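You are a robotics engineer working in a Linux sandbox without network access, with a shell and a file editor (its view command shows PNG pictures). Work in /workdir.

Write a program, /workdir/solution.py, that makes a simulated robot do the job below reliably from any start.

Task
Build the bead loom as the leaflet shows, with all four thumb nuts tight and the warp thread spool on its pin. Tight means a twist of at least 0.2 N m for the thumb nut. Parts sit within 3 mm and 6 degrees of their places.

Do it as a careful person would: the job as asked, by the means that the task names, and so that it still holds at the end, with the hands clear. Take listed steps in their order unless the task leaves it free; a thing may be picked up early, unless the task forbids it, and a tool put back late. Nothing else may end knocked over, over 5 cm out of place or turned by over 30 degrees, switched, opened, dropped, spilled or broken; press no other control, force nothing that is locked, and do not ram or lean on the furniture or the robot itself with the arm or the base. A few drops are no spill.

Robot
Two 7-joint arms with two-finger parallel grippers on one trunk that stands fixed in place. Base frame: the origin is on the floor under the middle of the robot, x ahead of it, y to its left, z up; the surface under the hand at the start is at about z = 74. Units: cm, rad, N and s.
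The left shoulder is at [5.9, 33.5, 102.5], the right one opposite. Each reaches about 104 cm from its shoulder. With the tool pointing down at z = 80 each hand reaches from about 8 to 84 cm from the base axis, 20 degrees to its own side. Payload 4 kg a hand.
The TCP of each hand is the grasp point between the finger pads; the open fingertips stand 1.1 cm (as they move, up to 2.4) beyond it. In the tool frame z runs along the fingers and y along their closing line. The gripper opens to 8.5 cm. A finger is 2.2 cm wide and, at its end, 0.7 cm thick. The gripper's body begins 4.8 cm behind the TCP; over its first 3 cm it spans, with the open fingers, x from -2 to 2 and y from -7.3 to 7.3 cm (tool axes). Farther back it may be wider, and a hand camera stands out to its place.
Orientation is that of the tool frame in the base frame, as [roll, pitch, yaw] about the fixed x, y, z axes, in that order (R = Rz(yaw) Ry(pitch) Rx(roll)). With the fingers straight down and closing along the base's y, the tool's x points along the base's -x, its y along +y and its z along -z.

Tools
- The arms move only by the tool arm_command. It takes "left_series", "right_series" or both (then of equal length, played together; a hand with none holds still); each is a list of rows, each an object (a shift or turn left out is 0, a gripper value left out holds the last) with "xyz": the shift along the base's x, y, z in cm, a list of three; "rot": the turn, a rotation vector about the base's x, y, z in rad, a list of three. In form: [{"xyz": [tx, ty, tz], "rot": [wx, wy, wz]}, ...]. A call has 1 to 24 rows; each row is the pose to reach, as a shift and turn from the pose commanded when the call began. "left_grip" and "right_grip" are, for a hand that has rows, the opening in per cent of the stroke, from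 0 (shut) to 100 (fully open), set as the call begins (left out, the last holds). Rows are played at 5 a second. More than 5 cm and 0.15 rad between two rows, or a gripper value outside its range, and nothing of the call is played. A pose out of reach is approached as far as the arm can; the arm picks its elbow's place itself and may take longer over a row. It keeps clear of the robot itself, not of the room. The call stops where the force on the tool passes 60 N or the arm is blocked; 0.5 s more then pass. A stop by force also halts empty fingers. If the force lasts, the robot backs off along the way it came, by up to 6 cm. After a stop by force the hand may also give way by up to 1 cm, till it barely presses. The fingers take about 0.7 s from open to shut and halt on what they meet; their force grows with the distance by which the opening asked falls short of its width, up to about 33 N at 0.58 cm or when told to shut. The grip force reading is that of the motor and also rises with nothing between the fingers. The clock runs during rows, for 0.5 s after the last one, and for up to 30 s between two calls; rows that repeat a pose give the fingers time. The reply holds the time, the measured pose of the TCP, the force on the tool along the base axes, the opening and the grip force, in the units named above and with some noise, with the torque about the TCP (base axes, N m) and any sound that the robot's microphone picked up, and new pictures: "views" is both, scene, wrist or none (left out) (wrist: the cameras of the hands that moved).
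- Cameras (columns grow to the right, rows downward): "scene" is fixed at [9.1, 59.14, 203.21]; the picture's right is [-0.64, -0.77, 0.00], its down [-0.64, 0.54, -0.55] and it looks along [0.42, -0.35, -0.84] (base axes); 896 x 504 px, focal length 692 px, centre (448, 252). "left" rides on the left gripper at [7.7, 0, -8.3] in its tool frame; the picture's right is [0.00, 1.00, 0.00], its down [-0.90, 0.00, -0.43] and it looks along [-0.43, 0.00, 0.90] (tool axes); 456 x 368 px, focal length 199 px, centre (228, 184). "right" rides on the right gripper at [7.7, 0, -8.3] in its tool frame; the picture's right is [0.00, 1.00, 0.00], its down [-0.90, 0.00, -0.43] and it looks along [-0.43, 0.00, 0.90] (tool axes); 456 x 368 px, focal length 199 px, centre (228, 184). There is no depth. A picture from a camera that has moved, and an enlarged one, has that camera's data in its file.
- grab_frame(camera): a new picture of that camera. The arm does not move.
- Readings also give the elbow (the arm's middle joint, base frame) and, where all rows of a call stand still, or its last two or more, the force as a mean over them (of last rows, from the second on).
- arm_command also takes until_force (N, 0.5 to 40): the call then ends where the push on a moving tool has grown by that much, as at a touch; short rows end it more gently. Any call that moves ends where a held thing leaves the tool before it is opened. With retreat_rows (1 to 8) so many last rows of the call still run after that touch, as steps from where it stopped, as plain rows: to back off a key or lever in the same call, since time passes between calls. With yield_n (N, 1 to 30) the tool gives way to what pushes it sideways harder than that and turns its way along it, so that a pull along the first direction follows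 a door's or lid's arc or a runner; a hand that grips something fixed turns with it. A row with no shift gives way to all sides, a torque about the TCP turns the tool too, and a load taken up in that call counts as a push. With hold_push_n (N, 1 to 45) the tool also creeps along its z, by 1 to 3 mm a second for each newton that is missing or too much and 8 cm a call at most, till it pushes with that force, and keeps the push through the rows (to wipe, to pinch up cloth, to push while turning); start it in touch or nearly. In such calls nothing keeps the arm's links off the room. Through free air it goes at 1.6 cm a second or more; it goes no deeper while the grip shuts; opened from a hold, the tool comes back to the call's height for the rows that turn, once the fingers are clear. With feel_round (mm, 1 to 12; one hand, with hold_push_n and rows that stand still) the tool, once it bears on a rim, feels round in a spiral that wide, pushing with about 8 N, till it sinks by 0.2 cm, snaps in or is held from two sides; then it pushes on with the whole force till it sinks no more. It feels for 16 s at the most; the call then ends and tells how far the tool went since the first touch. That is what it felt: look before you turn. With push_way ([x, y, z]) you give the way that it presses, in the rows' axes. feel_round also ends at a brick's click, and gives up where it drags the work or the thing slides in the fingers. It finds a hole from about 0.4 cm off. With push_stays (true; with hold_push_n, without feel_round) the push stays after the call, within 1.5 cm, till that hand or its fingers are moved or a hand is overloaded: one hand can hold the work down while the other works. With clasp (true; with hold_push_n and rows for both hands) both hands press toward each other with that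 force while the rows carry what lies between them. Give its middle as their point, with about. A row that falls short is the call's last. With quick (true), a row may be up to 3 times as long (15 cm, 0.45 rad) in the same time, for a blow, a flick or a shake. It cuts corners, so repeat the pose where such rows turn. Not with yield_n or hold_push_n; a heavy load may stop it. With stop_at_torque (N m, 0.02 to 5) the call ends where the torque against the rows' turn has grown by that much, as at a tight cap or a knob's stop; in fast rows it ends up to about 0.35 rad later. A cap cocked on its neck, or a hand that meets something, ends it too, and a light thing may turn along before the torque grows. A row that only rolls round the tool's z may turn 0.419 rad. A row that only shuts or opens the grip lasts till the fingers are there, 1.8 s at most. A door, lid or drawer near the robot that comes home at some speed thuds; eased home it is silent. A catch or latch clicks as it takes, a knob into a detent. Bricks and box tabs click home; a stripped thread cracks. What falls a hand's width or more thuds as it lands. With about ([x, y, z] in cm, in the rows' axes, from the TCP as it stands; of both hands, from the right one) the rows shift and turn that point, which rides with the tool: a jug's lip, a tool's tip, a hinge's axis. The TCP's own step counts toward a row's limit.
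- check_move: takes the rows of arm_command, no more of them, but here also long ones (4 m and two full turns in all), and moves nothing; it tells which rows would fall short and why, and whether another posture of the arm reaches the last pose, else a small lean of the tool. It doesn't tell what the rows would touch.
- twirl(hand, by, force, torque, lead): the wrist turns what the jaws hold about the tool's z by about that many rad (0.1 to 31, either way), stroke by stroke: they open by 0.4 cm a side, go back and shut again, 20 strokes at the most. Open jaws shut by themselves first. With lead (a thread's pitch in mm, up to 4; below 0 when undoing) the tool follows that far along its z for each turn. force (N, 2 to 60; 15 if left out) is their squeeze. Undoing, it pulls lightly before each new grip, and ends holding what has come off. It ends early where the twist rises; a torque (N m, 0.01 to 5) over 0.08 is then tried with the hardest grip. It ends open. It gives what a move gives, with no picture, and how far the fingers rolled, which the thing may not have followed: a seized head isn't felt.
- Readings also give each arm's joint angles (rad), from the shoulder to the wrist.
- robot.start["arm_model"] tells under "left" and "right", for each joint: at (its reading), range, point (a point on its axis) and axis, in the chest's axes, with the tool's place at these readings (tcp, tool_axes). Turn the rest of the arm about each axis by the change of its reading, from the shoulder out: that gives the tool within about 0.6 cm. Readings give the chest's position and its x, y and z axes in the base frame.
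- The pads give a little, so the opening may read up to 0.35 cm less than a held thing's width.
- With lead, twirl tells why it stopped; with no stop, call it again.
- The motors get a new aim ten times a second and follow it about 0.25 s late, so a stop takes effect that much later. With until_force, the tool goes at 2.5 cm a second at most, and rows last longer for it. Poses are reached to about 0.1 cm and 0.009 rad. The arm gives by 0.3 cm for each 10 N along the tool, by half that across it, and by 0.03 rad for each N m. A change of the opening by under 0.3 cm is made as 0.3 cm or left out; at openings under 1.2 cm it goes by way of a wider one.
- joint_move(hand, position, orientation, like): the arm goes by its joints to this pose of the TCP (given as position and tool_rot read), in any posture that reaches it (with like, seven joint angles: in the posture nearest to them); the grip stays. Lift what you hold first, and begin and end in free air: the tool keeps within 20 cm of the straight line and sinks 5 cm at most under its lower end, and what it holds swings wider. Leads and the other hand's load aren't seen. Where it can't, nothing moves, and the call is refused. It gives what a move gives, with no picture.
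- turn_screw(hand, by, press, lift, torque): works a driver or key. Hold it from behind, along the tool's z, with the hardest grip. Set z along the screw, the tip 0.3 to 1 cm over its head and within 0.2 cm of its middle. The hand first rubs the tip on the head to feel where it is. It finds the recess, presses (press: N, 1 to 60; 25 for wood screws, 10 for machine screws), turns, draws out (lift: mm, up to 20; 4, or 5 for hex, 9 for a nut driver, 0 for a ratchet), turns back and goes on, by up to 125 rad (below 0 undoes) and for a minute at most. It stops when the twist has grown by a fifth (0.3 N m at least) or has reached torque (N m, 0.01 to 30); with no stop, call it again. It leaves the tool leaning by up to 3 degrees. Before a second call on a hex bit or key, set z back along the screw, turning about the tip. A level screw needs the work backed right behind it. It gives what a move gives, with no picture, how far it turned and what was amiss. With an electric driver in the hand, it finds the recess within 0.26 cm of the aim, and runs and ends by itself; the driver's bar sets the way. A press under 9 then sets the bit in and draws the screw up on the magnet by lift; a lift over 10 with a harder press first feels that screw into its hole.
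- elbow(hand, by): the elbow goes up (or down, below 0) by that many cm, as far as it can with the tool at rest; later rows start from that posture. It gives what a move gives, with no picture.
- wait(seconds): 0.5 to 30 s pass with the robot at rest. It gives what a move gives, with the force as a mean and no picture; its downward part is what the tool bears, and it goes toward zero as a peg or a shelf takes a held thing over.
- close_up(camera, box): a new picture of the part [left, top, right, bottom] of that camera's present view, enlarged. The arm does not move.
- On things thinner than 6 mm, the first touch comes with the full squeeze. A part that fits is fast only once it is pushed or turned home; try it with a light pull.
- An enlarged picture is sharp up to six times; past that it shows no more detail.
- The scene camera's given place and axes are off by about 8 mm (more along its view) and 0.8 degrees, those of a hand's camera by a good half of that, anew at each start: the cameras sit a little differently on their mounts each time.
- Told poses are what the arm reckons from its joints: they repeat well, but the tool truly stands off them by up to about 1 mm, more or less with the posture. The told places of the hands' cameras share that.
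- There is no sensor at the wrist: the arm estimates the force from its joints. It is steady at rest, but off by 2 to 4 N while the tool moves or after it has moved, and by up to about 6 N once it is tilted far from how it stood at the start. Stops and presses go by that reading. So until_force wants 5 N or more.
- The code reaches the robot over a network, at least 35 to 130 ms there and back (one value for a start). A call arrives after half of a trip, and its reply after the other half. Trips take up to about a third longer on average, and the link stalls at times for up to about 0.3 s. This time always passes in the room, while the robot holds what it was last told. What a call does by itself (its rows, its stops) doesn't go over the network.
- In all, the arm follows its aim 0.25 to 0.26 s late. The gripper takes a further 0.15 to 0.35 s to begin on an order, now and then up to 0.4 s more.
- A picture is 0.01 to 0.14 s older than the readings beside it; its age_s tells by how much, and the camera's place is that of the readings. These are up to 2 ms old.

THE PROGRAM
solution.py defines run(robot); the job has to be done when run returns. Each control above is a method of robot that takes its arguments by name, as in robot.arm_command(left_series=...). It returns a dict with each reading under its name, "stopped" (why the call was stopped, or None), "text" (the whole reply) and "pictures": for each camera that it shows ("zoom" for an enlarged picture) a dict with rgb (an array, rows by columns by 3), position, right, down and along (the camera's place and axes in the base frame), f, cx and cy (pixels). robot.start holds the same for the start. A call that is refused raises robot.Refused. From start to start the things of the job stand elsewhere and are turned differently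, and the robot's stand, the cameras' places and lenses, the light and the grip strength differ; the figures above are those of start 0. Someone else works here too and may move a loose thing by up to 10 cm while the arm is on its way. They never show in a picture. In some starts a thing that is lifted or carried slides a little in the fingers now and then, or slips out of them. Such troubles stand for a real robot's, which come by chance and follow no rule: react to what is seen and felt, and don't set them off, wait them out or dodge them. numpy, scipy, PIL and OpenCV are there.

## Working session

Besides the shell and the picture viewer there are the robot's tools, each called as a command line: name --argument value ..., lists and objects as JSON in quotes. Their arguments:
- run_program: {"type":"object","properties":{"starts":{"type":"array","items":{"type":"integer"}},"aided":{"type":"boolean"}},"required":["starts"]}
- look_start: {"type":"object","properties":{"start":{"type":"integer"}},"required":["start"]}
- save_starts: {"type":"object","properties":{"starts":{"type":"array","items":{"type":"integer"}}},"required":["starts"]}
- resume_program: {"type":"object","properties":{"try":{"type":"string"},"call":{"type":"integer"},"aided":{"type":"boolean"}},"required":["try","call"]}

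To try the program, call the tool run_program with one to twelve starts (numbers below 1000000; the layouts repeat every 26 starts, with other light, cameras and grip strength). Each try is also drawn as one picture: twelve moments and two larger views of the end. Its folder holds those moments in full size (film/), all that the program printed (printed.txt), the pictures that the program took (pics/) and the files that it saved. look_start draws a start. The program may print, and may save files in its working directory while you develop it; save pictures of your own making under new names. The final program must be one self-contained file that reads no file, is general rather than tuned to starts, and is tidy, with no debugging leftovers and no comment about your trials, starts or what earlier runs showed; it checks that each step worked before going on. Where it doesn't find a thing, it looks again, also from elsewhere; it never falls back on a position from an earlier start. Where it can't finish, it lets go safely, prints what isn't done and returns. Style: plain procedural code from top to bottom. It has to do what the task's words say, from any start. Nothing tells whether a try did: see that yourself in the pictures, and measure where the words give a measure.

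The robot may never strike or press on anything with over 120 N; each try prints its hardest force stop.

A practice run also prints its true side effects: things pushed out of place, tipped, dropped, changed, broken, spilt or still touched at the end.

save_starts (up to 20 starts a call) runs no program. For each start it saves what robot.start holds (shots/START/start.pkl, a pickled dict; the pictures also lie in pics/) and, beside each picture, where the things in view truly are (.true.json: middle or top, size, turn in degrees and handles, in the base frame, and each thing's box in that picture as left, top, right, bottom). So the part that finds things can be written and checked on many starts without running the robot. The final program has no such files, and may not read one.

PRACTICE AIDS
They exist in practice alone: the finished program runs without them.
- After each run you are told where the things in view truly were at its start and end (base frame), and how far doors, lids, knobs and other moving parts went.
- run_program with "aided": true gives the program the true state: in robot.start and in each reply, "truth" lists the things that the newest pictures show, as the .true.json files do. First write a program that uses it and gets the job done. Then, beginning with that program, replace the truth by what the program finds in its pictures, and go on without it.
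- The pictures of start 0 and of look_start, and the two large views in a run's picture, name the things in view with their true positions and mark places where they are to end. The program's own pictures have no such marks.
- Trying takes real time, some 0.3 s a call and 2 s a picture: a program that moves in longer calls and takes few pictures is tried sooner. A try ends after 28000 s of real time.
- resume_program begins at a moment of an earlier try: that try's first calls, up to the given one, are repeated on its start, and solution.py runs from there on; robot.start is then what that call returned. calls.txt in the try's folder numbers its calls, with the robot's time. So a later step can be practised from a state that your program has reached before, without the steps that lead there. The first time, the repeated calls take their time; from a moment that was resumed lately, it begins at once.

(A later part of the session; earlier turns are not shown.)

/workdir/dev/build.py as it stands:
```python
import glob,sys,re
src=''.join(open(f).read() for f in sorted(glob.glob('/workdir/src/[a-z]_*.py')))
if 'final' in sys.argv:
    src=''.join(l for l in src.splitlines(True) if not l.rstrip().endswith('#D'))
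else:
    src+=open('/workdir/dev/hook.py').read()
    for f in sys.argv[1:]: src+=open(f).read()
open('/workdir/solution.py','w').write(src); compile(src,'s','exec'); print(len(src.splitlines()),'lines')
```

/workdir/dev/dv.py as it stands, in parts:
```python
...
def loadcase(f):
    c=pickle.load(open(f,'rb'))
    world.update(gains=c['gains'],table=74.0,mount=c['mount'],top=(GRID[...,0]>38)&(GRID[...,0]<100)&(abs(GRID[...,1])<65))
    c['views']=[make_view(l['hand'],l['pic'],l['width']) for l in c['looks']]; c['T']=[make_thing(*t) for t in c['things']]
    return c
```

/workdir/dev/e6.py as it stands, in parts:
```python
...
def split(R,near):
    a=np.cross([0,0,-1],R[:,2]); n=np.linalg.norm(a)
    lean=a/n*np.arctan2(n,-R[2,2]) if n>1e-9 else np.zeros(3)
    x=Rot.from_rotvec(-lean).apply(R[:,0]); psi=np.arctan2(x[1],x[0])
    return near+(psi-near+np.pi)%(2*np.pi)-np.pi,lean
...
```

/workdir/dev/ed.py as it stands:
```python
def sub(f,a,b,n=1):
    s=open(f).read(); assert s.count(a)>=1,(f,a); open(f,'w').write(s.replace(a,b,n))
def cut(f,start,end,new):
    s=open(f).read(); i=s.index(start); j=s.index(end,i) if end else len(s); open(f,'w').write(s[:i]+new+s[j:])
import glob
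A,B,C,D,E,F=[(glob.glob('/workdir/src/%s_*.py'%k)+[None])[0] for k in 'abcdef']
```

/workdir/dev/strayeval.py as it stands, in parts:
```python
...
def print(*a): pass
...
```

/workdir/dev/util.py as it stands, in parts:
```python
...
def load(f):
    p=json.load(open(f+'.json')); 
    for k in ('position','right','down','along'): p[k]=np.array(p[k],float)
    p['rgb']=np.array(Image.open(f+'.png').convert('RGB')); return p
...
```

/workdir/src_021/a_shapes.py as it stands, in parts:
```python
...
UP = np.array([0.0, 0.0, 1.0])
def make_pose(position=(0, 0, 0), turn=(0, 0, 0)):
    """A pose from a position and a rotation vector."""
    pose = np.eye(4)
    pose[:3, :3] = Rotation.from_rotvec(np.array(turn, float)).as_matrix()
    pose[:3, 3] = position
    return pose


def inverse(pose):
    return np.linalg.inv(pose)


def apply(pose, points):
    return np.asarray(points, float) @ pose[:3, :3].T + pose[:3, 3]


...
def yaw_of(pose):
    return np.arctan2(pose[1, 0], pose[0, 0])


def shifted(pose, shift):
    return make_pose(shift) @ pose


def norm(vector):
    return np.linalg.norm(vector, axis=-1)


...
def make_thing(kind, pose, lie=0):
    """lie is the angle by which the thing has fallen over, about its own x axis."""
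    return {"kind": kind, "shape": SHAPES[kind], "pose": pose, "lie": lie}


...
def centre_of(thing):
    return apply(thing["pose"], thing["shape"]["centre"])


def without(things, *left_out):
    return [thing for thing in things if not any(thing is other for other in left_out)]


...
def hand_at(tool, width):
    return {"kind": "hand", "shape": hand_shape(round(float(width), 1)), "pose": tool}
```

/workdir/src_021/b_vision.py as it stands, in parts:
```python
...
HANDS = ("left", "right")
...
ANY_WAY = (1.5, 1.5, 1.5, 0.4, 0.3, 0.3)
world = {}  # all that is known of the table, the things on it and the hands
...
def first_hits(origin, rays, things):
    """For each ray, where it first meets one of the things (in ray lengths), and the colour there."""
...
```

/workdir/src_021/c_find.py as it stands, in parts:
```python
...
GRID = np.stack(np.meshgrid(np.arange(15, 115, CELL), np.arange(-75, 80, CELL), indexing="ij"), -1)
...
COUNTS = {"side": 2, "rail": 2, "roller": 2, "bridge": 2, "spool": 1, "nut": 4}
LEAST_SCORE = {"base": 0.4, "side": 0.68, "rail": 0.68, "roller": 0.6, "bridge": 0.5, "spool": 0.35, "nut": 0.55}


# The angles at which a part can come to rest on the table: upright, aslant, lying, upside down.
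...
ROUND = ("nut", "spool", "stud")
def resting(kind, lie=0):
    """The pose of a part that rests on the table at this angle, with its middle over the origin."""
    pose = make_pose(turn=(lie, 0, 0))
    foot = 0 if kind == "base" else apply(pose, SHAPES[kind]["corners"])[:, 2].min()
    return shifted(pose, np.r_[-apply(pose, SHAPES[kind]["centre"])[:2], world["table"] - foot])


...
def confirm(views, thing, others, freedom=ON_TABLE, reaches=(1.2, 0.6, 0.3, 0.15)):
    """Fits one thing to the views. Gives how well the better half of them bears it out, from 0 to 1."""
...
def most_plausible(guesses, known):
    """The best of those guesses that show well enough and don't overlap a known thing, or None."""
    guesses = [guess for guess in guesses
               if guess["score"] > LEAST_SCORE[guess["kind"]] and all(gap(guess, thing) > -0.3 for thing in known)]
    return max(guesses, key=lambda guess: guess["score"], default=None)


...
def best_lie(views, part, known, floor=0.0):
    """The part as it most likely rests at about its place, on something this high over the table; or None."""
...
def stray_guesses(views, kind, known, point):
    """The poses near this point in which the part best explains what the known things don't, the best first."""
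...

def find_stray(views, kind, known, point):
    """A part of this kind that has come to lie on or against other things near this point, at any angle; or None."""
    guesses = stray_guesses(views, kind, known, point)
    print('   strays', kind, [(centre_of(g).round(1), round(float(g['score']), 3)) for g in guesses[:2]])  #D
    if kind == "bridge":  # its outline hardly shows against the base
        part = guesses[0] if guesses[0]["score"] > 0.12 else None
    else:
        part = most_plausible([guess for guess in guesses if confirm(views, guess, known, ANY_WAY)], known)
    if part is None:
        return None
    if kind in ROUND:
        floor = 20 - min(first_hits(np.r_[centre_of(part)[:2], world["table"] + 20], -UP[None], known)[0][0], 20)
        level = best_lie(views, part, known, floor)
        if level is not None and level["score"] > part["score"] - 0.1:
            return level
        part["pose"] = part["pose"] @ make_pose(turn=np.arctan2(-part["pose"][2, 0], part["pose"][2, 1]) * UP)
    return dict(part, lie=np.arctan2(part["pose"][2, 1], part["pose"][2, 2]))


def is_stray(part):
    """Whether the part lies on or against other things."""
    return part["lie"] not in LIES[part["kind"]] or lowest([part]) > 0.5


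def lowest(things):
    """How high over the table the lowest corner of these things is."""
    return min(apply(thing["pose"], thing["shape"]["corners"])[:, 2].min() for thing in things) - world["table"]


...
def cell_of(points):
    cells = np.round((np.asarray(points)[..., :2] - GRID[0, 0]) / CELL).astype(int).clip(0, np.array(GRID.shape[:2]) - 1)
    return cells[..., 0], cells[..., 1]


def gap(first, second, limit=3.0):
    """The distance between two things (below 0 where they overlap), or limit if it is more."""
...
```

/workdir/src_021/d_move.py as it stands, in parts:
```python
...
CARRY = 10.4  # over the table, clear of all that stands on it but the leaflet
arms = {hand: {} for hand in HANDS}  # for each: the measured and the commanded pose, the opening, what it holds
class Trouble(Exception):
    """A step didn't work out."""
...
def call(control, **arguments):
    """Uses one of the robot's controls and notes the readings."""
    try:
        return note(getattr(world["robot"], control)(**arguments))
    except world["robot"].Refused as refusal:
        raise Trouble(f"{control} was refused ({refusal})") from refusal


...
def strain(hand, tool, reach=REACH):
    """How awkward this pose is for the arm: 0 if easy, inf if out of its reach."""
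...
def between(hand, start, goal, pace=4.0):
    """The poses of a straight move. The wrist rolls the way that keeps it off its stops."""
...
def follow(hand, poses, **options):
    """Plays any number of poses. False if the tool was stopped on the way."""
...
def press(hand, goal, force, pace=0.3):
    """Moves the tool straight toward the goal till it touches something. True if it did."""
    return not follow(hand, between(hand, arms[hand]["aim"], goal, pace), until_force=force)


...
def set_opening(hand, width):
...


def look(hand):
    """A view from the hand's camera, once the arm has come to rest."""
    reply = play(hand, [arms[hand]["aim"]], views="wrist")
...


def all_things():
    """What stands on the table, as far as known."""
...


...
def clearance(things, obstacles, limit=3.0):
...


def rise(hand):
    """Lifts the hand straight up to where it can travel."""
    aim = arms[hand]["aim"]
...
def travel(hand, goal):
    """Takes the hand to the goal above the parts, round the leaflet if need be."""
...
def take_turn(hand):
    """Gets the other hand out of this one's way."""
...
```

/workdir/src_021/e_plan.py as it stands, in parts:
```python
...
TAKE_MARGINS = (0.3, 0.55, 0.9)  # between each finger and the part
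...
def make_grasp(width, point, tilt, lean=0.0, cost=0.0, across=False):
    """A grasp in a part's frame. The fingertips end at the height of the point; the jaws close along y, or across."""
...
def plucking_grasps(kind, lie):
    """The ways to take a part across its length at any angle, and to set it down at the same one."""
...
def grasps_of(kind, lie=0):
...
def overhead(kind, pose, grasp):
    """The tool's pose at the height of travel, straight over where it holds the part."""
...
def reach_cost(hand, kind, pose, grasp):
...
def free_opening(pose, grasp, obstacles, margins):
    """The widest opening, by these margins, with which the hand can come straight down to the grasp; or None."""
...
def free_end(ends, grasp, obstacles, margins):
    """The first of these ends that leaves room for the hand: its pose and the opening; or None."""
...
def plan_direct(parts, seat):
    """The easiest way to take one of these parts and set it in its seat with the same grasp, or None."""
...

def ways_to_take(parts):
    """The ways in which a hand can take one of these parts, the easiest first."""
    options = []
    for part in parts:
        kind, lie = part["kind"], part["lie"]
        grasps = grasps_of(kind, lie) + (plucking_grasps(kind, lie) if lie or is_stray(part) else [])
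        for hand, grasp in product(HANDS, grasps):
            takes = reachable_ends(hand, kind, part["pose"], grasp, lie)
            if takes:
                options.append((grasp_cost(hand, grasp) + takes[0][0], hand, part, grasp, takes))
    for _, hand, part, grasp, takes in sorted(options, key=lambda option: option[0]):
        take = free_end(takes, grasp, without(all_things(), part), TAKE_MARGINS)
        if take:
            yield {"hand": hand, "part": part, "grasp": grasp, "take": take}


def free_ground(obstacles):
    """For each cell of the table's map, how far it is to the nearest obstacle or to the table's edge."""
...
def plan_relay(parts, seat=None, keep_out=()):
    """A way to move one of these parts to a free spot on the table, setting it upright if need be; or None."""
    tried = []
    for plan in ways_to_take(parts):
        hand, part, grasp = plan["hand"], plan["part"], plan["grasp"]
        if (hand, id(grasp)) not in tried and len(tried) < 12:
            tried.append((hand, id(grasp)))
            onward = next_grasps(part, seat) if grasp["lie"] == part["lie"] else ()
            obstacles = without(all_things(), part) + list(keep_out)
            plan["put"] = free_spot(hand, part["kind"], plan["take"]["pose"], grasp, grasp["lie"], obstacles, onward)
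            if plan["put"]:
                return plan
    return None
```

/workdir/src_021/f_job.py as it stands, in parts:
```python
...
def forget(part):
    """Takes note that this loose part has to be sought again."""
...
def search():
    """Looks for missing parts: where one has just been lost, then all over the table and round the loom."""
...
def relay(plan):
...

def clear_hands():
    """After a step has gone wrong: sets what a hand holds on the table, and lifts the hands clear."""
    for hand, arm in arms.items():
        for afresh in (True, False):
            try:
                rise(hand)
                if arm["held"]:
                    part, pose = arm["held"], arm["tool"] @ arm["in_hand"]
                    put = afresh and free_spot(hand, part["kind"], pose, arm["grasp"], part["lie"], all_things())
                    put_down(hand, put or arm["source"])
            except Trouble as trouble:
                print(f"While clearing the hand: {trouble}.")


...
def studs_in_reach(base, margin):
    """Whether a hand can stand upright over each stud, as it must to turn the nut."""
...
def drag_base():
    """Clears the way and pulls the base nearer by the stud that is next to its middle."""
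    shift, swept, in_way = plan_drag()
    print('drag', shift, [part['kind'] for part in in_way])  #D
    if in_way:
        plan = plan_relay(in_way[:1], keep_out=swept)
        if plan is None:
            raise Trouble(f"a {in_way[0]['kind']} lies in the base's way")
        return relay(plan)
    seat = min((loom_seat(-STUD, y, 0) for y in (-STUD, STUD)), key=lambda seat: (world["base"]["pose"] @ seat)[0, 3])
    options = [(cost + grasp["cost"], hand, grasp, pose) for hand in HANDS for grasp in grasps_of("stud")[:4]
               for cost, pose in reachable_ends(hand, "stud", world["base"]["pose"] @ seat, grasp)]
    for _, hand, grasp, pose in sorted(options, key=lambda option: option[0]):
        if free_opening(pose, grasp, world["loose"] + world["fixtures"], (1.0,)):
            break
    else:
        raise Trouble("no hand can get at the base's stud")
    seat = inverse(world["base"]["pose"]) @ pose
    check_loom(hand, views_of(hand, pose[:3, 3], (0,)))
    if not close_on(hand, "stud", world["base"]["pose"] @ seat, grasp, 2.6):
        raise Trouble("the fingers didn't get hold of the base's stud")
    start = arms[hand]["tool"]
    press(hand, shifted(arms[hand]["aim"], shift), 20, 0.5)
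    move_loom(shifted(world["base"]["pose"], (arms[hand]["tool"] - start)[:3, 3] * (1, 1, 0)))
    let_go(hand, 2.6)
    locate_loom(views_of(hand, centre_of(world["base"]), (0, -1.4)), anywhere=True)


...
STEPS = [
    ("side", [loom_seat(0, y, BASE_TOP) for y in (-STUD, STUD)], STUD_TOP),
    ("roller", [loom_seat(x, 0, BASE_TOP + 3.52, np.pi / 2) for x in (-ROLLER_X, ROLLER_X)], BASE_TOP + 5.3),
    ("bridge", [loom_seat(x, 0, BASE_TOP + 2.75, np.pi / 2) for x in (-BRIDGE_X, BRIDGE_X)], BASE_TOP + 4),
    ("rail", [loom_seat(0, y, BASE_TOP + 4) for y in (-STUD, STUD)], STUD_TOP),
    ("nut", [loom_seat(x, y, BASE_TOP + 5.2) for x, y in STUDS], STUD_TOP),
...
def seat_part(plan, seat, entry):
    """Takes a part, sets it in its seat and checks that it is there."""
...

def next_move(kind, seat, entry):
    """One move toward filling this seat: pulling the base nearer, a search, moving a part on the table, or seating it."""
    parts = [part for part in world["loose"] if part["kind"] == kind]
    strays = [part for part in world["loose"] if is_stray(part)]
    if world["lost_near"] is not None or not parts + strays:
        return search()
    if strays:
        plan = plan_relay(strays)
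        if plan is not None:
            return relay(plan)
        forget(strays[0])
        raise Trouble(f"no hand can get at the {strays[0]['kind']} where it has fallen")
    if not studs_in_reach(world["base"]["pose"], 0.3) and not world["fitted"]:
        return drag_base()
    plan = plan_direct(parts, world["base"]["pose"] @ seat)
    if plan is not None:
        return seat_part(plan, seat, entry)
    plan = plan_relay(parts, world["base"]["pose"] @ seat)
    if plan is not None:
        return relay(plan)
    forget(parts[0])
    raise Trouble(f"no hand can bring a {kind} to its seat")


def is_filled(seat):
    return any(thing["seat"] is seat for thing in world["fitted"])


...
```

```bash
cd /workdir && grep -E "strays" runs/022_start*/log.txt | grep -v bridge | cut -c1-170 | head -50; python3 dev/strayset.py 022_start37 >/dev/null; ls /tmp/st | grep 022
```

```text
runs/022_start27/log.txt:[77 218]    strays side [(array([69. ,  9.9, 77.9]), 0.828), (array([69. , 10.5, 77.7]), 0.826)]
runs/022_start27/log.txt:[230 539]    strays roller [(array([62.4, 26.2, 77.2]), 0.709), (array([62.4, 26.2, 77.2]), 0.706)]
runs/022_start27/log.txt:[306 696]    strays roller [(array([64.9, -1.2, 80.8]), 0.751), (array([64.8, -1.1, 80.8]), 0.736)]
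runs/022_start27/log.txt:[595 1300]    strays rail [(array([66.4,  8.5, 82.4]), 0.807), (array([66.5,  8.1, 82.6]), 0.798)]
runs/022_start27/log.txt:[702 1502]    strays nut [(array([63.3, 17.2, 77.2]), 0.831), (array([63.4, 17.2, 76.8]), 0.831)]
runs/022_start27/log.txt:[745 1597]    strays nut [(array([64.1, 11.5, 77.3]), 0.811), (array([64.1, 11.5, 77.7]), 0.811)]
runs/022_start27/log.txt:[858 1983]    strays spool [(array([60.7, -3.2, 78. ]), 0.319), (array([60.7, -3.1, 78. ]), 0.317)]
runs/022_start33/log.txt:[104 259]    strays side [(array([62.5,  3.5, 77. ]), 0.831), (array([62.3,  3.6, 77.7]), 0.831)]
runs/022_start33/log.txt:[249 566]    strays roller [(array([63.8, -7.1, 80.2]), 0.71), (array([63.7, -7.1, 80.1]), 0.709)]
runs/022_start33/log.txt:[325 723]    strays roller [(array([62.8, 13.3, 79.6]), 0.796), (array([62.9, 13.2, 79.5]), 0.791)]
runs/022_start33/log.txt:[665 1417]    strays rail [(array([65.6,  1.9, 82.1]), 0.795), (array([65.5,  2.7, 82.5]), 0.793)]
runs/022_start33/log.txt:[775 1631]    strays nut [(array([65.5,  0.1, 76.5]), 0.833), (array([65.6, -0.1, 76.6]), 0.833)]
runs/022_start33/log.txt:[841 1780]    strays nut [(array([64.6, 12.2, 81.2]), 0.232), (array([64.1, 12.2, 81.2]), 0.232)]
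runs/022_start33/log.txt:[869 1845]    strays nut [(array([61.5, 13. , 78.1]), 0.092), (array([60.4, 11.7, 76.3]), 0.091)]
runs/022_start33/log.txt:[905 1919]    strays nut [(array([64.2, 10.3, 85.5]), 0.185), (array([63.8, 10.2, 85.5]), 0.18)]
runs/022_start33/log.txt:[975 2217]    strays spool [(array([64.9, 10.3, 82.8]), 0.409), (array([65.1, 10.4, 82.6]), 0.382)]
runs/022_start33/log.txt:[975 2217]    strays nut [(array([65.4, 12.2, 76.6]), 0.16), (array([64.9, 12.5, 77.2]), 0.123)]
runs/022_start33/log.txt:[1011 2299]    strays nut [(array([63.1, 16. , 81.2]), 0.168), (array([63.7, 15.9, 81.4]), 0.155)]
runs/022_start33/log.txt:[1053 2388]    strays nut [(array([62.6, 12.3, 83.6]), 0.099), (array([62.3, 11.8, 84. ]), 0.094)]
runs/022_start33/log.txt:[1079 2449]    strays nut [(array([61.1, 11.8, 77.2]), 0.164), (array([61. , 12. , 76.9]), 0.14)]
runs/022_start33/log.txt:[1115 2527]    strays nut [(array([62.5, 14.7, 83.1]), 0.212), (array([62.2, 13.7, 83.9]), 0.212)]
runs/022_start35/log.txt:[77 218]    strays side [(array([54.7,  6.8, 77.9]), 0.823), (array([54.6,  6.6, 78.1]), 0.816)]
runs/022_start35/log.txt:[187 458]    strays roller [(array([54.7, 20.1, 78.1]), 0.782), (array([54.4, 19.9, 78.2]), 0.775)]
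runs/022_start35/log.txt:[262 616]    strays roller [(array([55.6,  1.1, 81.2]), 0.706), (array([55.5,  1.2, 81.2]), 0.692)]
runs/022_start35/log.txt:[651 1412]    strays nut [(array([55.4, 11.9, 77.3]), 0.767), (array([55.6, 11.9, 77.1]), 0.759)]
runs/022_start35/log.txt:[692 1502]    strays nut [(array([55.8,  5. , 77.4]), 0.751), (array([55.8,  5. , 77.2]), 0.75)]
runs/022_start35/log.txt:[770 1813]    strays spool [(array([53. , -5. , 82.8]), 0.409), (array([53.1, -5.1, 82.7]), 0.388)]
runs/022_start37/log.txt:[75 208]    strays side [(array([63.5,  3.4, 84.3]), 0.787), (array([63.5,  2.9, 84.2]), 0.784)]
runs/022_start37/log.txt:[182 426]    strays roller [(array([ 61.8, -17.9,  77.3]), 0.762), (array([ 61.7, -18. ,  77.4]), 0.76)]
runs/022_start37/log.txt:[258 573]    strays roller [(array([56.6,  8.1, 81.2]), 0.689), (array([56.6,  8. , 80.8]), 0.679)]
022_start37_0075.pkl
022_start37_0182.pkl
022_start37_0258.pkl
022_start37_0332.pkl
022_start37_0353.pkl
022_start37_0373.pkl
022_start37_0393.pkl
022_start37_0411.pkl
022_start37_0429.pkl
022_start37_0449.pkl
022_start37_0469.pkl
022_start37_0487.pkl
```

```bash
cd /workdir && python3 - <<'EOF'
exec(open('dev/ed.py').read())
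cut(C,'def find_stray','def is_stray','''def find_stray(views, kind, known, point):
    """A part of this kind that has come to lie on or against other things near this point, at any angle; or None."""
    guesses = stray_guesses(views, kind, known, point)
    print('   strays', kind, [(centre_of(g).round(1), round(float(g['score']), 3)) for g in guesses[:2]])  #D
    if guesses[0]["score"] < LEAST_EVIDENCE[kind]:
        return None
    part = guesses[0]
    if kind != "bridge":  # a bridge's outline hardly shows against the base
        part = most_plausible([guess for guess in guesses if confirm(views, guess, known, ANY_WAY)], known)
    if part is None:
        return None
    pose, centre = part["pose"], centre_of(part)
    if kind == "bridge" and abs(pose[2, 1]) > 0.96:  # it lies flat on its flank
        pose = make_pose(centre, (yaw_of(pose) + np.pi * (pose[2, 1] < 0)) * UP) @ make_pose(turn=(np.pi / 2, 0, 0))
        return make_thing(kind, pose @ make_pose(-part["shape"]["centre"]), np.pi / 2)
    if kind in ROUND:
        depth = first_hits(np.r_[centre[:2], world["table"] + 20], -UP[None], known)[0][0]
        level = best_lie(views, part, known, max(20 - depth, 0))
        if level is not None and level["score"] > part["score"] - 0.1:
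            return level
        pose = pose @ make_pose(turn=np.arctan2(-pose[2, 0], pose[2, 1]) * UP)
    return dict(part, pose=pose, lie=np.arctan2(pose[2, 1], pose[2, 2]))


''')
sub(C,'''"nut": 0.55}

''','''"nut": 0.55}
LEAST_EVIDENCE = {"side": 0.4, "rail": 0.4, "roller": 0.4, "bridge": 0.12, "spool": 0.2, "nut": 0.35}
''')
s=open(E).read()
s=s.rstrip('\n')+'''


def plan_slide(part):
    """A way to draw a part to where it has more room or is nearer, with the shut fingers on its top; or None."""
    obstacles, points = without(all_things(), part), apply(part["pose"], part["shape"]["edges"][::7, :3])
    top, room = np.r_[centre_of(part)[:2], points[:, 2].max()], np.minimum(free_ground(obstacles), 4)
    options = []
    for angle, length in product(yaw_of(part["pose"]) + np.arange(16) * np.pi / 8, (3, 6, 10, 15)):
        shift = length * np.array([np.cos(angle), np.sin(angle), 0])
        rooms = np.array([room[cell_of(points + share * shift)] for share in np.linspace(0, 1, 8)])
        touching = (rooms < 0.4).mean(1)
        gain = rooms[-1].mean() - rooms[0].mean() - 0.01 * length + 0.1 * (max(top[0], 72) - max(top[0] + shift[0], 72))
        if gain > 0 and touching.max() < touching[0] + 0.02:
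            options.append((gain, shift))
    for _, shift in sorted(options, key=lambda option: -option[0]):
        for tilt, heading, hand in product((0, 0.3, 0.6), (0, 0.8, -0.8, 1.6, -1.6), HANDS):
            grasp, poses = make_grasp(0, (0, 0, 0), tilt), [make_pose(top + step, heading * UP) for step in (0, shift)]
            if all(reach_cost(hand, "nut", pose, grasp) < 3 and free_opening(pose, grasp, obstacles, (0.3,)) for pose in poses):
                return {"hand": hand, "part": part, "tool": poses[0] @ grasp["tool"], "shift": shift}
    return None


'''
open(E,'w').write(s)
sub(F,'''def clear_hands():''','''def slide(plan):
    """Draws a part over the table with the shut fingers on its top. Then it has to be sought again."""
    hand, part, arm = plan["hand"], plan["part"], arms[plan["hand"]]
    print('slide', hand, part['kind'], centre_of(part), plan['shift'])  #D
    take_turn(hand)
    travel(hand, shifted(plan["tool"], (CARRY - lowest([hand_at(plan["tool"], 0)])) * UP))
    set_opening(hand, 0)
    if press(hand, shifted(plan["tool"], -0.5 * UP), 6):
        follow(hand, between(hand, arm["aim"], shifted(arm["aim"], plan["shift"]), 0.7), hold_push_n=8, push_way=[0, 0, -1])
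        part["pose"] = shifted(part["pose"], plan["shift"])
    rise(hand)
    forget(part)


def clear_hands():''')
sub(F,'''        return relay(plan)
    forget(parts[0])
''','''        return relay(plan)
    plan = plan_slide(parts[0])
    if plan is not None:
        return slide(plan)
    forget(parts[0])
''')
EOF
cat > /tmp/s5.py <<'EOF'
exec(open('/workdir/dev/dv.py').read())
for f in sorted(glob.glob('/workdir/src/[d-z]_*.py')): exec(compile(open(f).read(),f,'exec'))
def setup(T,nfit):
    world.update(table=74.,base=T[0],fitted=T[1:1+nfit],loose=[t for t in T[1+nfit:] if t['kind']!='leaflet'],fixtures=[t for t in T if t['kind']=='leaflet'],failures=[],top=(GRID[...,0]>centre_of(T[0])[0]-19)&(GRID[...,1]<64)&(GRID[...,1]>-54))
    for a in arms.values(): a.update(held=None)
for run,c,yaw in (('022_start40',(73.375,14.72),1.68),('022_start43',(77.37,16.7),1.82)):
    L,g=pickle.load(open('/workdir/runs/%s/looks.pkl'%run,'rb')); l=L[-1]
    setup([make_thing(*t) for t in l['things']],l['nfit'])
    part=[t for t in world['loose'] if t['kind']=='side'][0]
    for k in range(4):
        t0=time.time(); p=plan_relay([part],world['base']['pose']@STEPS[0][1][0])
        if p: print('relay',p['hand'],p['grasp']['cost'],p['grasp']['lie'],time.time()-t0); break
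        p=plan_slide(part); print(centre_of(part),p and (p['hand'],p['shift']),time.time()-t0)
        if not p: break
        part['pose']=shifted(part['pose'],p['shift'])
for f in ('0332','0353','0373','0393'):
    c=loadcase('/tmp/st/022_start37_%s.pkl'%f); setup(c['T'],4)
    p=find_stray(c['views'],'bridge',c['T'],np.array([58,0,0])); world['loose'].append(p)
    q=plan_relay([p]); print(centre_of(p),p['lie'],yaw_of(p['pose']),q and (q['hand'],q['grasp']['cost'],q['grasp']['lie'],q['take']['opening']))
EOF
python3 /tmp/s5.py
```

```text
Traceback (most recent call last):
  File "/tmp/s5.py", line 9, in <module>
    part=[t for t in world['loose'] if t['kind']=='side'][0]
         ~~~~~~~~~~~~~~~~~~~~~~~~~~~~~~~~~~~~~~~~~~~~~~~~^^^
IndexError: list index out of range
```

```bash
cd /workdir && sed -i "s/part=\[t for t in world\['loose'\] if t\['kind'\]=='side'\]\[0\]/part=make_thing('side',make_pose((*c,0),yaw*UP)@resting('side',np.pi\/2),np.pi\/2); world['loose'].append(part)/" /tmp/s5.py && python3 /tmp/s5.py
```

```text
[73.375 14.72  74.8  ] ('left', array([  1.635, -14.911,   0.   ])) 0.35302257537841797
relay left 18.199469468957453 1.5707963267948966 0.6285364627838135
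[77.37 16.7  74.8 ] ('left', array([ 2.579, -1.533,  0.   ])) 0.1531662940979004
relay left 13.0 1.5707963267948966 0.5358684062957764
   strays bridge [(array([58.5,  0.1, 76.6]), 0.243), (array([58.3, -0.2, 76.5]), 0.24)]
[58.465  0.07  76.627] 1.5707963267948966 -1.7301159880439383 None
   strays bridge [(array([58.5,  0.2, 76.6]), 0.159), (array([58.6,  0.3, 76.7]), 0.158)]
[58.543  0.242 76.578] 1.5707963267948966 -1.7523760730180258 None
   strays bridge [(array([58.5, -0.1, 76.6]), 0.199), (array([58.4, -0.5, 76.4]), 0.177)]
[58.511 -0.126 76.608] 1.5707963267948966 -1.755375798265762 None
   strays bridge [(array([58.5,  0.1, 76.6]), 0.179), (array([58.6,  0.2, 76.6]), 0.164)]
[58.518  0.067 76.593] 1.5707963267948966 -1.7687521359190037 None
```

```bash
cd /workdir && cat > /tmp/s6.py <<'EOF'
exec(open('/tmp/s5.py').read().split('for run,c,yaw')[0])
c=loadcase('/tmp/st/022_start37_0332.pkl'); setup(c['T'],4)
p=make_thing('bridge',make_pose((58.5,0.1,1.78),-1.745*UP)@resting('bridge',np.pi/2),np.pi/2)
print(inverse(world['base']['pose'])@p['pose'])
for g in grasps_of('bridge',np.pi/2):
    tool=p['pose']@g['tool']; h=hand_at(tool,7.6)
    print('%.1f'%g['cost'],g['lie'],tool[:3,2],'%.2f'%lowest([h]),[(t['kind'],round(gap(h,t),2)) for t in all_things() if gap(h,t)<.3],[reach_cost(hd,'bridge',p['pose'],g) for hd in HANDS])
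res=[]
for g in plucking_grasps('bridge',np.pi/2):
    tool=p['pose']@g['tool']; h=hand_at(tool,g['width']+.6)
    res.append((min(gap(h,t) for t in all_things()),g['cost'],lowest([h]),tool[:3,2]))
for r in sorted(res,key=lambda r:-r[0])[:5]: print(r)
EOF
python3 /tmp/s6.py
```

```text
[[-0.977  0.     0.212 -0.231]
 [ 0.212  0.     0.977 -1.127]
 [ 0.     1.    -0.     2.48 ]
 [ 0.     0.     0.     1.   ]]
3.6 0 [ 0.556 -0.098 -0.825] 2.16 [('base', np.float64(-1.28)), ('side', np.float64(-0.86))] [np.float64(2.932588911080788), np.float64(0.7728132719004268)]
4.0 0.1 [ 0.472 -0.083 -0.878] 2.22 [('base', np.float64(-1.65)), ('side', np.float64(-0.67))] [np.float64(2.093456851535376), np.float64(0.8443408285568081)]
4.4 0.2 [ 0.384 -0.067 -0.921] 2.29 [('base', np.float64(-1.88)), ('side', np.float64(-0.59))] [np.float64(1.7758512463264184), np.float64(0.9135817007173518)]
3.9 0.28 [ 0.291 -0.051 -0.955] 2.12 [('base', np.float64(-1.67)), ('side', np.float64(-0.6))] [np.float64(1.8342004965897776), np.float64(0.987178523191899)]
14.1 1.5707963267948966 [ 0.196 -0.034 -0.98 ] 2.18 [('base', np.float64(-1.14)), ('side', np.float64(-0.41))] [inf, np.float64(1.0746117503361838)]
13.8 1.5707963267948966 [ 0.098 -0.017 -0.995] 2.25 [('base', np.float64(-0.59)), ('side', np.float64(-0.12))] [inf, np.float64(1.1573488147136073)]
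13.7 1.5707963267948966 [ 0.  0. -1.] 2.32 [('base', np.float64(-0.05)), ('side', np.float64(0.17))] [inf, np.float64(1.234739413807488)]
13.7 1.5707963267948966 [-0. -0. -1.] 2.32 [('base', np.float64(-0.05)), ('side', np.float64(0.17))] [np.float64(0.03897325895202935), np.float64(0.07440976946338469)]
13.8 1.5707963267948966 [ 0.098 -0.017 -0.995] 2.25 [('base', np.float64(-0.59)), ('side', np.float64(-0.12))] [np.float64(0.041071047181546), np.float64(0.07809503608690278)]
14.1 1.5707963267948966 [ 0.196 -0.034 -0.98 ] 2.18 [('base', np.float64(-1.14)), ('side', np.float64(-0.41))] [np.float64(0.043368044309347466), np.float64(0.08203489629535157)]
14.2 1.5707963267948966 [ 0.291 -0.051 -0.955] 2.12 [('base', np.float64(-1.67)), ('side', np.float64(-0.6))] [np.float64(0.04586400361660892), np.float64(0.08619838330222224)]
15.2 1.5707963267948966 [ 0.384 -0.067 -0.921] 2.29 [('base', np.float64(-1.88)), ('side', np.float64(-0.59))] [np.float64(0.04864253934343546), np.float64(0.11130364005405466)]
15.4 1.5707963267948966 [ 0.472 -0.083 -0.878] 2.22 [('base', np.float64(-1.65)), ('side', np.float64(-0.67))] [np.float64(0.4299379586673049), np.float64(0.14118017617020376)]
15.6 1.5707963267948966 [ 0.556 -0.098 -0.825] 2.16 [('base', np.float64(-1.28)), ('side', np.float64(-0.86))] [np.float64(1.3360329333309562), np.float64(0.1697510257387846)]
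5.5 0.28 [ 0.634 -0.112 -0.765] 2.09 [('base', np.float64(-1.26)), ('side', np.float64(-1.1))] [np.float64(2.2608244397170814), np.float64(0.6321039240173019)]
(np.float64(-0.2889516329791537), np.float64(14.807180467335805), np.float64(2.490940792932875), array([ 0.051,  0.291, -0.955]))
(np.float64(-0.2889516329791537), np.float64(14.807180467335805), np.float64(2.490940792932875), array([ 0.051,  0.291, -0.955]))
(np.float64(-0.39849667614810924), np.float64(14.557180467335805), np.float64(2.1409407929328808), array([ 0.051,  0.291, -0.955]))
(np.float64(-0.39849667614811013), np.float64(14.557180467335805), np.float64(2.1409407929328808), array([ 0.051,  0.291, -0.955]))
(np.float64(-0.4452330536710416), np.float64(12.1), np.float64(2.1409407929328808), array([-0.051, -0.291, -0.955]))
```

```bash
cd /workdir && python3 - <<'EOF'
exec(open('dev/ed.py').read())
cut(E,'def plan_slide',None,'''def plan_slide(part):
    """The shortest way to draw a part, with the shut fingers on its top, to where it can be taken; or None."""
    obstacles, corners = without(all_things(), part), apply(part["pose"], part["shape"]["corners"])
    top = np.r_[centre_of(part)[:2], corners[:, 2].max()]

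    def moved(shift):
        return dict(part, pose=shifted(part["pose"], shift))

    room = min(clearance([moved(0.4 * UP)], obstacles), 0.3) - 0.1
    for length, angle in product((1, 2.5, 5, 9, 15), yaw_of(part["pose"]) + np.arange(12) * np.pi / 6):
        shift = length * np.array([np.cos(angle), np.sin(angle), 0])
        way = [moved(share * shift + 0.4 * UP) for share in np.linspace(0.2, 1.1, 6)]
        if clearance(way, obstacles) < room or not world["top"][cell_of(corners + 1.5 * shift)].all():
            continue
        if all(any(ways_to_take([moved(share * shift)], obstacles)) for share in (0.7, 1)):
            for tilt, heading, hand in product((0, 0.3, 0.6), np.arange(-1.6, 1.7, 0.4), HANDS):
                grasp, ends = make_grasp(0, (0, 0, 0), tilt), [make_pose(top + step, heading * UP) for step in (0, shift)]
                if all(reach_cost(hand, "nut", end, grasp) < 3 and free_opening(end, grasp, obstacles, (0.2,)) for end in ends):
                    return {"hand": hand, "part": part, "tool": ends[0] @ grasp["tool"], "shift": shift}
    return None


''')
sub(E,'def ways_to_take(parts):','def ways_to_take(parts, things):')
sub(E,'''        take = free_end(takes, grasp, without(all_things(), part), TAKE_MARGINS)
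        if take:
            yield''','''        take = free_end(takes, grasp, without(things, part), TAKE_MARGINS)
        if take:
            yield''')
sub(E,'for plan in ways_to_take(parts):','for plan in ways_to_take(parts, all_things()):')
cut(F,'def next_move','def is_filled','''def next_move(kind, seat, entry):
    """One move toward filling this seat: a search, pulling the base nearer, moving a loose part, or seating one."""
    strays = [part for part in world["loose"] if is_stray(part)]
    parts = strays or [part for part in world["loose"] if part["kind"] == kind]
    if world["lost_near"] is not None or not parts:
        return search()
    if not strays and not world["fitted"] and not studs_in_reach(world["base"]["pose"], 0.3):
        return drag_base()
    plan = None if strays else plan_direct(parts, world["base"]["pose"] @ seat)
    if plan is not None:
        return seat_part(plan, seat, entry)
    plan = plan_relay(parts, None if strays else world["base"]["pose"] @ seat)
    if plan is not None:
        return relay(plan)
    plan = plan_slide(parts[0])
    if plan is not None:
        return slide(plan)
    forget(parts[0])
    raise Trouble(f"no hand can get at the {parts[0]['kind']}")


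''')
EOF
python3 - <<'EOF'
s=open('/tmp/s5.py').read()
s=s[:s.index("for f in ('0332'")]+'''
c=loadcase('/tmp/st/022_start37_0332.pkl'); setup(c['T'],4)
B=world['base']['pose']
for kind,lie,xy,yaw in (('bridge',np.pi/2,(-0.6,0.5),2.93),('bridge',np.pi/2,(0,1.9),0),('bridge',np.pi/2,(3,0),0.5),('nut',0,(6.5,2.3),0),('nut',np.pi,(7,0),0),('nut',0,(4.5,2.4),0)):
    p=make_thing(kind,B@make_pose((*xy,1.78-74),yaw*UP)@resting(kind,lie),lie); world['loose'].append(p)
    for k in range(2):
        t0=time.time(); q=plan_relay([p])
        if q: print(kind,xy,'relay',q['hand'],q['grasp']['cost'],q['grasp']['lie'],time.time()-t0); break
        q=plan_slide(p); print(kind,xy,q and (q['hand'],inverse(B)[:3,:3]@q['shift']),time.time()-t0)
        if not q: break
        p['pose']=shifted(p['pose'],q['shift'])
    world['loose'].pop()
'''
open('/tmp/s5.py','w').write(s)
EOF
python3 /tmp/s5.py
```

```text
[73.375 14.72  74.8  ] None 1.7644200325012207
[77.37 16.7  74.8 ] ('left', array([ 0.247, -0.969,  0.   ])) 0.5294942855834961
relay left 12.9 1.5707963267948966 0.5244426727294922
bridge (-0.6, 0.5) relay left 13.65 1.5707963267948966 0.44045281410217285
bridge (0, 1.9) relay left 3.93 0.28 0.21248865127563477
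bridge (3, 0) None 5.509767770767212
nut (6.5, 2.3) relay left 0.44999999999999996 0 0.8631231784820557
nut (7, 0) relay left 11.2 3.141592653589793 1.255915641784668
nut (4.5, 2.4) relay left 0.44999999999999996 0 0.8523664474487305
```

```bash
cd /workdir && sed -i 's/product((1, 2.5, 5, 9, 15), yaw_of/product((1.2, 2.5, 5, 9, 15, 22), yaw_of/; s/for share in np.linspace(0.2, 1.1, 6)\]/for share in np.linspace(0.1, 1.1, 8)]/' src/e_plan.py && sed -i "s/(3,0),0.5/(2,0),0.3/" /tmp/s5.py && python3 /tmp/s5.py
```

```text
[73.375 14.72  74.8  ] None 2.618509292602539
[77.37 16.7  74.8 ] ('left', array([ 2.406, -0.677,  0.   ])) 1.743530035018921
relay left 13.0 1.5707963267948966 0.5410399436950684
bridge (-0.6, 0.5) relay left 13.65 1.5707963267948966 0.43433642387390137
bridge (0, 1.9) relay left 3.93 0.28 0.21151232719421387
bridge (2, 0) relay right 13.65 1.5707963267948966 0.2829711437225342
nut (6.5, 2.3) relay left 0.44999999999999996 0 0.9094746112823486
nut (7, 0) relay left 11.2 3.141592653589793 1.33681058883667
nut (4.5, 2.4) relay left 0.44999999999999996 0 0.9103553295135498
```

```bash
cd /workdir && cat > /tmp/s7.py <<'EOF'
exec(open('/tmp/s5.py').read().split('for run,c,yaw')[0])
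run,c,yaw=('022_start40',(73.375,14.72),1.68)
L,g=pickle.load(open('/workdir/runs/%s/looks.pkl'%run,'rb')); l=L[-1]
setup([make_thing(*t) for t in l['things']],l['nfit'])
part=make_thing('side',make_pose((*c,0),yaw*UP)@resting('side',np.pi/2),np.pi/2)
obstacles=all_things()
print([(t['kind'],centre_of(t).round(1),round(gap(part,t,5),2)) for t in obstacles if gap(part,t,5)<5])
def moved(shift): return dict(part, pose=shifted(part["pose"], shift))
room = min(clearance([moved(0.4 * UP)], obstacles), 0.3) - 0.1
for length, angle in product((1.2, 2.5, 5, 9, 15,22), yaw_of(part["pose"]) + np.arange(12) * np.pi / 6):
    shift = length * np.array([np.cos(angle), np.sin(angle), 0])
    way = [moved(share * shift + 0.4 * UP) for share in np.linspace(0.1, 1.1, 8)]
    if clearance(way, obstacles) < room: continue
    print(shift,[any(ways_to_take([moved(share * shift)], obstacles)) for share in (0.7, 1)])
EOF
python3 /tmp/s7.py
```

```text
[('base', array([63.8, 11.9, 78.1]), np.float64(0.52)), ('side', array([68.1, 15. , 77.8]), np.float64(1.79)), ('rail', array([60.2, 33.6, 74.6]), np.float64(3.33)), ('roller', array([78.3, 18.9, 75.3]), np.float64(0.17))]
[-0.131  1.193  0.   ] [False, False]
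```

```bash
cd /workdir && python3 - <<'EOF'
exec(open('dev/ed.py').read())
sub(F,'''    plan = plan_relay(parts, None if strays else world["base"]["pose"] @ seat)
''','''    neighbours = [part for part in without(world["loose"], parts[0]) if gap(part, parts[0]) < 2.2]
    plan = plan_relay(parts, None if strays else world["base"]["pose"] @ seat) or plan_relay(neighbours)
''')
EOF
cat >> /tmp/s7.py <<'EOF'
world['loose'].append(part)
nb=[p for p in without(world['loose'],part) if gap(p,part)<2.2]
q=plan_relay(nb); print(q['part']['kind'],q['put']['pose'][:2,3]); q['part']['pose']=q['put']['pose']
print(plan_relay([part]) is not None); q=plan_slide(part); print(q and q['shift'])
EOF
python3 /tmp/s7.py
cat > dev/drops2.py <<'EOF'

_insert = insert; _drops = {'side': 1, 'roller': 0, 'bridge': 2, 'rail': 1, 'nut': 0, 'spool': 0}; _rng = np.random.default_rng(int(_tm.time() * 1000) % 100000); _just = {}
STEPS[4:] = []
_NAME = {'side': 'loom side', 'rail': 'loom top rail', 'roller': 'warp roller', 'bridge': 'spring bridge', 'spool': 'warp thread spool', 'nut': 'thumb nut'}
def insert(hand, seat, entry):
    arm = arms[hand]; kind = arm['held']['kind']; key = (kind, len(world['fitted']))
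    if _drops[kind] > 0 and key not in _just:
        _just[key] = 1; _drops[kind] -= 1; B = world['base']['pose']
        if kind == 'bridge': pose = B @ make_pose((_rng.uniform(-4, 4), _rng.uniform(-1, 1), 0), (_rng.uniform(-.5, .5) + np.pi / 2) * UP) @ seat @ make_pose((0, 0, 0)); pose[:2, 3] = apply(B, (_rng.uniform(-3, 3), _rng.uniform(-1, 1), 0))[:2]
        else: pose = B @ make_pose((0, np.sign(seat[1, 3]) * _rng.uniform(2.4, 3.2), 0), _rng.uniform(-.05, .05) * UP) @ seat
        tool = overhead(kind, pose, arm['grasp'])
        if strain(hand, tool) < np.inf:
            travel(hand, tool)
            arm['held'] = None; set_opening(hand, arm['width'] + 1.5); call('wait', seconds=1.5); look(hand)
            world['lost_near'] = arm['tool'][:3, 3]; world['plan'] = None
            print('DROP', kind, [(t['centre'], t['yaw'], t.get('tilt')) for t in _S['last'].get('truth') or [] if t['name'] == _NAME[kind] and norm(np.array(t['centre'][:2]) - arm['tool'][:2, 3]) < 22])
            raise Trouble('dropped on purpose')
    return _insert(hand, seat, entry)
EOF
python3 dev/build.py dev/drops2.py
```

```text
[('base', array([63.8, 11.9, 78.1]), np.float64(0.52)), ('side', array([68.1, 15. , 77.8]), np.float64(1.79)), ('rail', array([60.2, 33.6, 74.6]), np.float64(3.33)), ('roller', array([78.3, 18.9, 75.3]), np.float64(0.17))]
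[-0.131  1.193  0.   ] [False, False]
roller [85. 31.]
True
[-0.131  1.193  0.   ]
1976 lines
```

```bash
cd /workdir && cat >> dev/drops2.py <<'EOF'
_pr = plan_relay; _ps = plan_slide; _slid = set()
def plan_relay(parts, seat=None, keep_out=()):
    if parts and (parts[0]['lie'] or is_stray(parts[0])) and parts[0]['kind'] not in _slid: return None
    return _pr(parts, seat, keep_out)
def plan_slide(part):
    _slid.add(part['kind']); p = _ps(part)
    if p:
        for k in (5, 3, 2, 1):
            if clearance([dict(part, pose=shifted(part['pose'], j * p['shift'] + .4 * UP)) for j in np.arange(1, k + .1, .5)], without(all_things(), part)) > .1: p['shift'] = k * p['shift']; break
    return p
EOF
python3 dev/build.py dev/drops2.py
```

```text
1986 lines
```

run_program --starts '[37,40,43,27]' --aided true

```text
start 37: the program ran to its end; ended at 1549 s after 698 calls; force stops 0; side effects: none; picture: runs/023_start37/film.png
truly, at the start (base frame, cm): loom base middle [59.1, -2.8, 77.9], turned -88.0 degrees; loom side middle [55.8, 31.7, 76.0], turned 0.0 degrees; loom top rail middle [57.4, 18.4, 74.6], turned -1.0 degrees; warp roller middle [54.1, -28.6, 75.3], turned 97.0 degrees; spring bridge middle [52.4, -38.1, 75.7], turned -59.0 degrees; loom side middle [58.4, 44.3, 76.0], turned 147.0 degrees; loom top rail middle [63.8, 26.7, 74.6], turned -179.0 degrees; warp roller middle [69.6, -30.0, 75.3], turned 53.0 degrees; spring bridge middle [70.5, -43.9, 75.7], turned -136.0 degrees; warp thread spool middle [53.7, -45.6, 76.6], turned -26.0 degrees; thumb nut middle [45.3, 12.0, 74.8], turned 24.0 degrees; thumb nut middle [73.3, -21.1, 74.8], turned -163.0 degrees; thumb nut middle [74.3, -11.6, 74.8], turned -42.0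 degrees; thumb nut middle [47.5, -14.2, 74.8], turned 147.0 degrees
truly, at the end (base frame, cm): loom base middle [59.2, -2.7, 77.9], turned -88.0 degrees; loom side middle [54.7, -0.1, 77.8], turned -88.0 degrees; loom top rail middle [67.0, 0.7, 74.6], turned -88.0 degrees; warp roller middle [59.7, -12.4, 79.3], turned 92.0 degrees; spring bridge middle [59.4, -9.2, 80.3], turned -88.0 degrees; loom side middle [63.6, 0.2, 77.8], turned 92.0 degrees; loom top rail middle [63.7, 0.3, 80.4], turned 92.0 degrees; warp roller middle [58.7, 12.5, 79.3], turned 92.0 degrees; spring bridge middle [58.9, 9.2, 80.3], turned 92.0 degrees; warp thread spool middle [53.7, -45.6, 76.6], turned -26.0 degrees; thumb nut middle [45.3, 12.0, 74.8], turned 24.0 degrees; thumb nut middle [73.3, -21.1, 74.8], turned -163.0 degrees; thumb nut middle [72.4, -8.6, 74.8], turned 122.0 degrees; thumb nut middle [47.5, -14.2, 74.8], turned 147.0 degrees
The loom isn't finished: a rail couldn't be fitted; a rail isn't fitted.

start 40: the program ran to its end; ended at 2189 s after 1044 calls; force stops 0; side effects: none; picture: runs/023_start40/film.png
truly, at the start (base frame, cm): loom base middle [63.8, 11.8, 77.9], turned -86.0 degrees; loom side middle [58.1, 47.2, 76.0], turned 180.0 degrees; loom top rail middle [60.2, 33.5, 74.6], turned 0.0 degrees; warp roller middle [78.2, 18.9, 75.3], turned -155.0 degrees; spring bridge middle [48.0, -11.0, 75.7], turned -11.0 degrees; loom side middle [63.3, 59.2, 76.0], turned 154.0 degrees; loom top rail middle [73.6, 41.5, 74.6], turned -5.0 degrees; warp roller middle [71.6, -29.7, 75.3], turned -13.0 degrees; spring bridge middle [48.0, 3.4, 75.7], turned 49.0 degrees; warp thread spool middle [58.6, -21.4, 76.6],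 turned 111.0 degrees; thumb nut middle [45.7, 17.3, 74.8], turned -83.0 degrees; thumb nut middle [48.2, 21.9, 74.8], turned 97.0 degrees; thumb nut middle [49.1, 27.9, 74.8], turned 166.0 degrees; thumb nut middle [59.9, -12.1, 74.8], turned -154.0 degrees
truly, at the end (base frame, cm): loom base middle [63.9, 11.8, 77.9], turned -86.0 degrees; loom side middle [59.2, 14.3, 77.8], turned -86.0 degrees; loom top rail middle [68.2, 14.9, 80.4], turned -86.0 degrees; warp roller middle [62.9, 27.0, 79.3], turned -86.0 degrees; spring bridge middle [63.1, 23.8, 80.3], turned -86.0 degrees; loom side middle [68.2, 14.9, 77.8], turned 94.0 degrees; loom top rail middle [53.0, 1.1, 74.6], turned -86.0 degrees; warp roller middle [64.6, 2.1, 79.3], turned -86.0 degrees; spring bridge middle [64.0, 5.4, 80.3], turned -86.0 degrees; warp thread spool middle [58.6, -21.4, 76.6], turned 111.0 degrees; thumb nut middle [45.7, 17.3, 74.8], turned -83.0 degrees; thumb nut middle [48.2, 21.9, 74.8], turned 97.0 degrees; thumb nut middle [49.1, 27.9, 74.8], turned 166.0 degrees; thumb nut middle [59.9, -12.1, 74.8], turned -154.0 degrees
The loom isn't finished: a rail couldn't be fitted; a rail isn't fitted.

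start 43: the program ran to its end; ended at 1186 s after 587 calls; force stops 0; side effects: none; picture: runs/023_start43/film.png
truly, at the start (base frame, cm): loom base middle [67.6, 11.7, 77.9], turned -80.0 degrees; loom side middle [68.8, 45.2, 76.0], turned -172.0 degrees; loom top rail middle [65.2, 33.5, 74.6], turned 0.0 degrees; warp roller middle [80.3, -13.4, 75.3], turned -83.0 degrees; spring bridge middle [50.9, -25.6, 75.7], turned -61.0 degrees; loom side middle [62.8, 59.9, 76.0], turned 36.0 degrees; loom top rail middle [68.9, 37.6, 74.6], turned -2.0 degrees; warp roller middle [63.9, -19.5, 75.3], turned -147.0 degrees; spring bridge middle [79.6, -25.2, 75.7], turned 87.0 degrees; warp thread spool middle [64.4, -33.5, 76.6], turned 111.0 degrees; thumb nut middle [48.0, 12.0, 74.8], turned 83.0 degrees; thumb nut middle [54.8, 10.5, 74.8], turned 174.0 degrees; thumb nut middle [50.3, -4.2, 74.8], turned -147.0 degrees; thumb nut middle [49.9, -10.9, 74.8], turned -160.0 degrees
truly, at the end (base frame, cm): loom base middle [67.7, 11.8, 77.9], turned -80.0 degrees; loom side middle [62.9, 13.9, 77.8], turned 100.0 degrees; loom top rail middle [71.7, 15.4, 80.4], turned -80.0 degrees; warp roller middle [65.2, 26.9, 79.3], turned 100.0 degrees; spring bridge middle [65.8, 23.7, 80.3], turned -80.0 degrees; loom side middle [71.7, 15.4, 77.8], turned -80.0 degrees; loom top rail middle [62.9, 13.9, 80.4], turned -80.0 degrees; warp roller middle [69.4, 2.4, 79.3], turned -80.0 degrees; spring bridge middle [68.8, 5.6, 80.3], turned 99.0 degrees; warp thread spool middle [64.4, -33.5, 76.6], turned 111.0 degrees; thumb nut middle [48.0, 12.0, 74.8], turned 83.0 degrees; thumb nut middle [54.8, 10.5, 74.8], turned 174.0 degrees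; thumb nut middle [50.3, -4.2, 74.8], turned -147.0 degrees; thumb nut middle [49.9, -10.9, 74.8], turned -160.0 degrees
The loom is built.

start 27: the program ran to its end; ended at 828 s after 325 calls; force stops 0; side effects: none; picture: runs/023_start27/film.png
truly, at the start (base frame, cm): loom base middle [62.8, 9.9, 77.9], turned -93.0 degrees; loom side middle [60.9, 44.8, 76.0], turned -2.0 degrees; loom top rail middle [68.3, 33.7, 74.6], turned 2.0 degrees; warp roller middle [76.0, -16.6, 75.3], turned 126.0 degrees; spring bridge middle [74.7, -37.5, 75.7], turned -67.0 degrees; loom side middle [65.0, 57.9, 76.0], turned 171.0 degrees; loom top rail middle [65.6, 38.5, 74.6], turned 1.0 degrees; warp roller middle [77.3, -1.7, 75.3], turned 156.0 degrees; spring bridge middle [60.7, -18.4, 75.7], turned -59.0 degrees; warp thread spool middle [49.4, -16.7, 76.6], turned -20.0 degrees; thumb nut middle [48.5, 24.8, 74.8], turned -58.0 degrees; thumb nut middle [76.4, 16.4, 74.8], turned -85.0 degrees; thumb nut middle [81.8, 12.0, 74.8], turned 160.0 degrees; thumb nut middle [49.3, 13.1, 74.8], turned -26.0 degrees
truly, at the end (base frame, cm): loom base middle [62.8, 9.9, 77.9], turned -93.0 degrees; loom side middle [73.3, 12.0, 75.6], turned -92.0 degrees; loom top rail middle [68.3, 33.7, 74.6], turned 2.0 degrees; warp roller middle [76.0, -16.6, 75.3], turned 126.0 degrees; spring bridge middle [74.7, -37.5, 75.7], turned -67.0 degrees; loom side middle [67.5, 12.5, 77.8], turned 87.0 degrees; loom top rail middle [65.6, 38.5, 74.6], turned 1.0 degrees; warp roller middle [79.2, -3.1, 75.3], turned 156.0 degrees; spring bridge middle [60.7, -18.4, 75.7], turned -59.0 degrees; warp thread spool middle [49.4, -16.7, 76.6],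 turned -20.0 degrees; thumb nut middle [48.5, 24.8, 74.8], turned -58.0 degrees; thumb nut middle [76.4, 16.4, 74.8], turned -85.0 degrees; thumb nut middle [81.8, 12.0, 74.8], turned 160.0 degrees; thumb nut middle [49.3, 13.1, 74.8], turned -26.0 degrees
The loom isn't finished: a side couldn't be fitted; a side isn't fitted; a roller isn't fitted; a roller isn't fitted; a bridge isn't fitted; a bridge isn't fitted; a rail isn't fitted; a rail isn't fitted.
```

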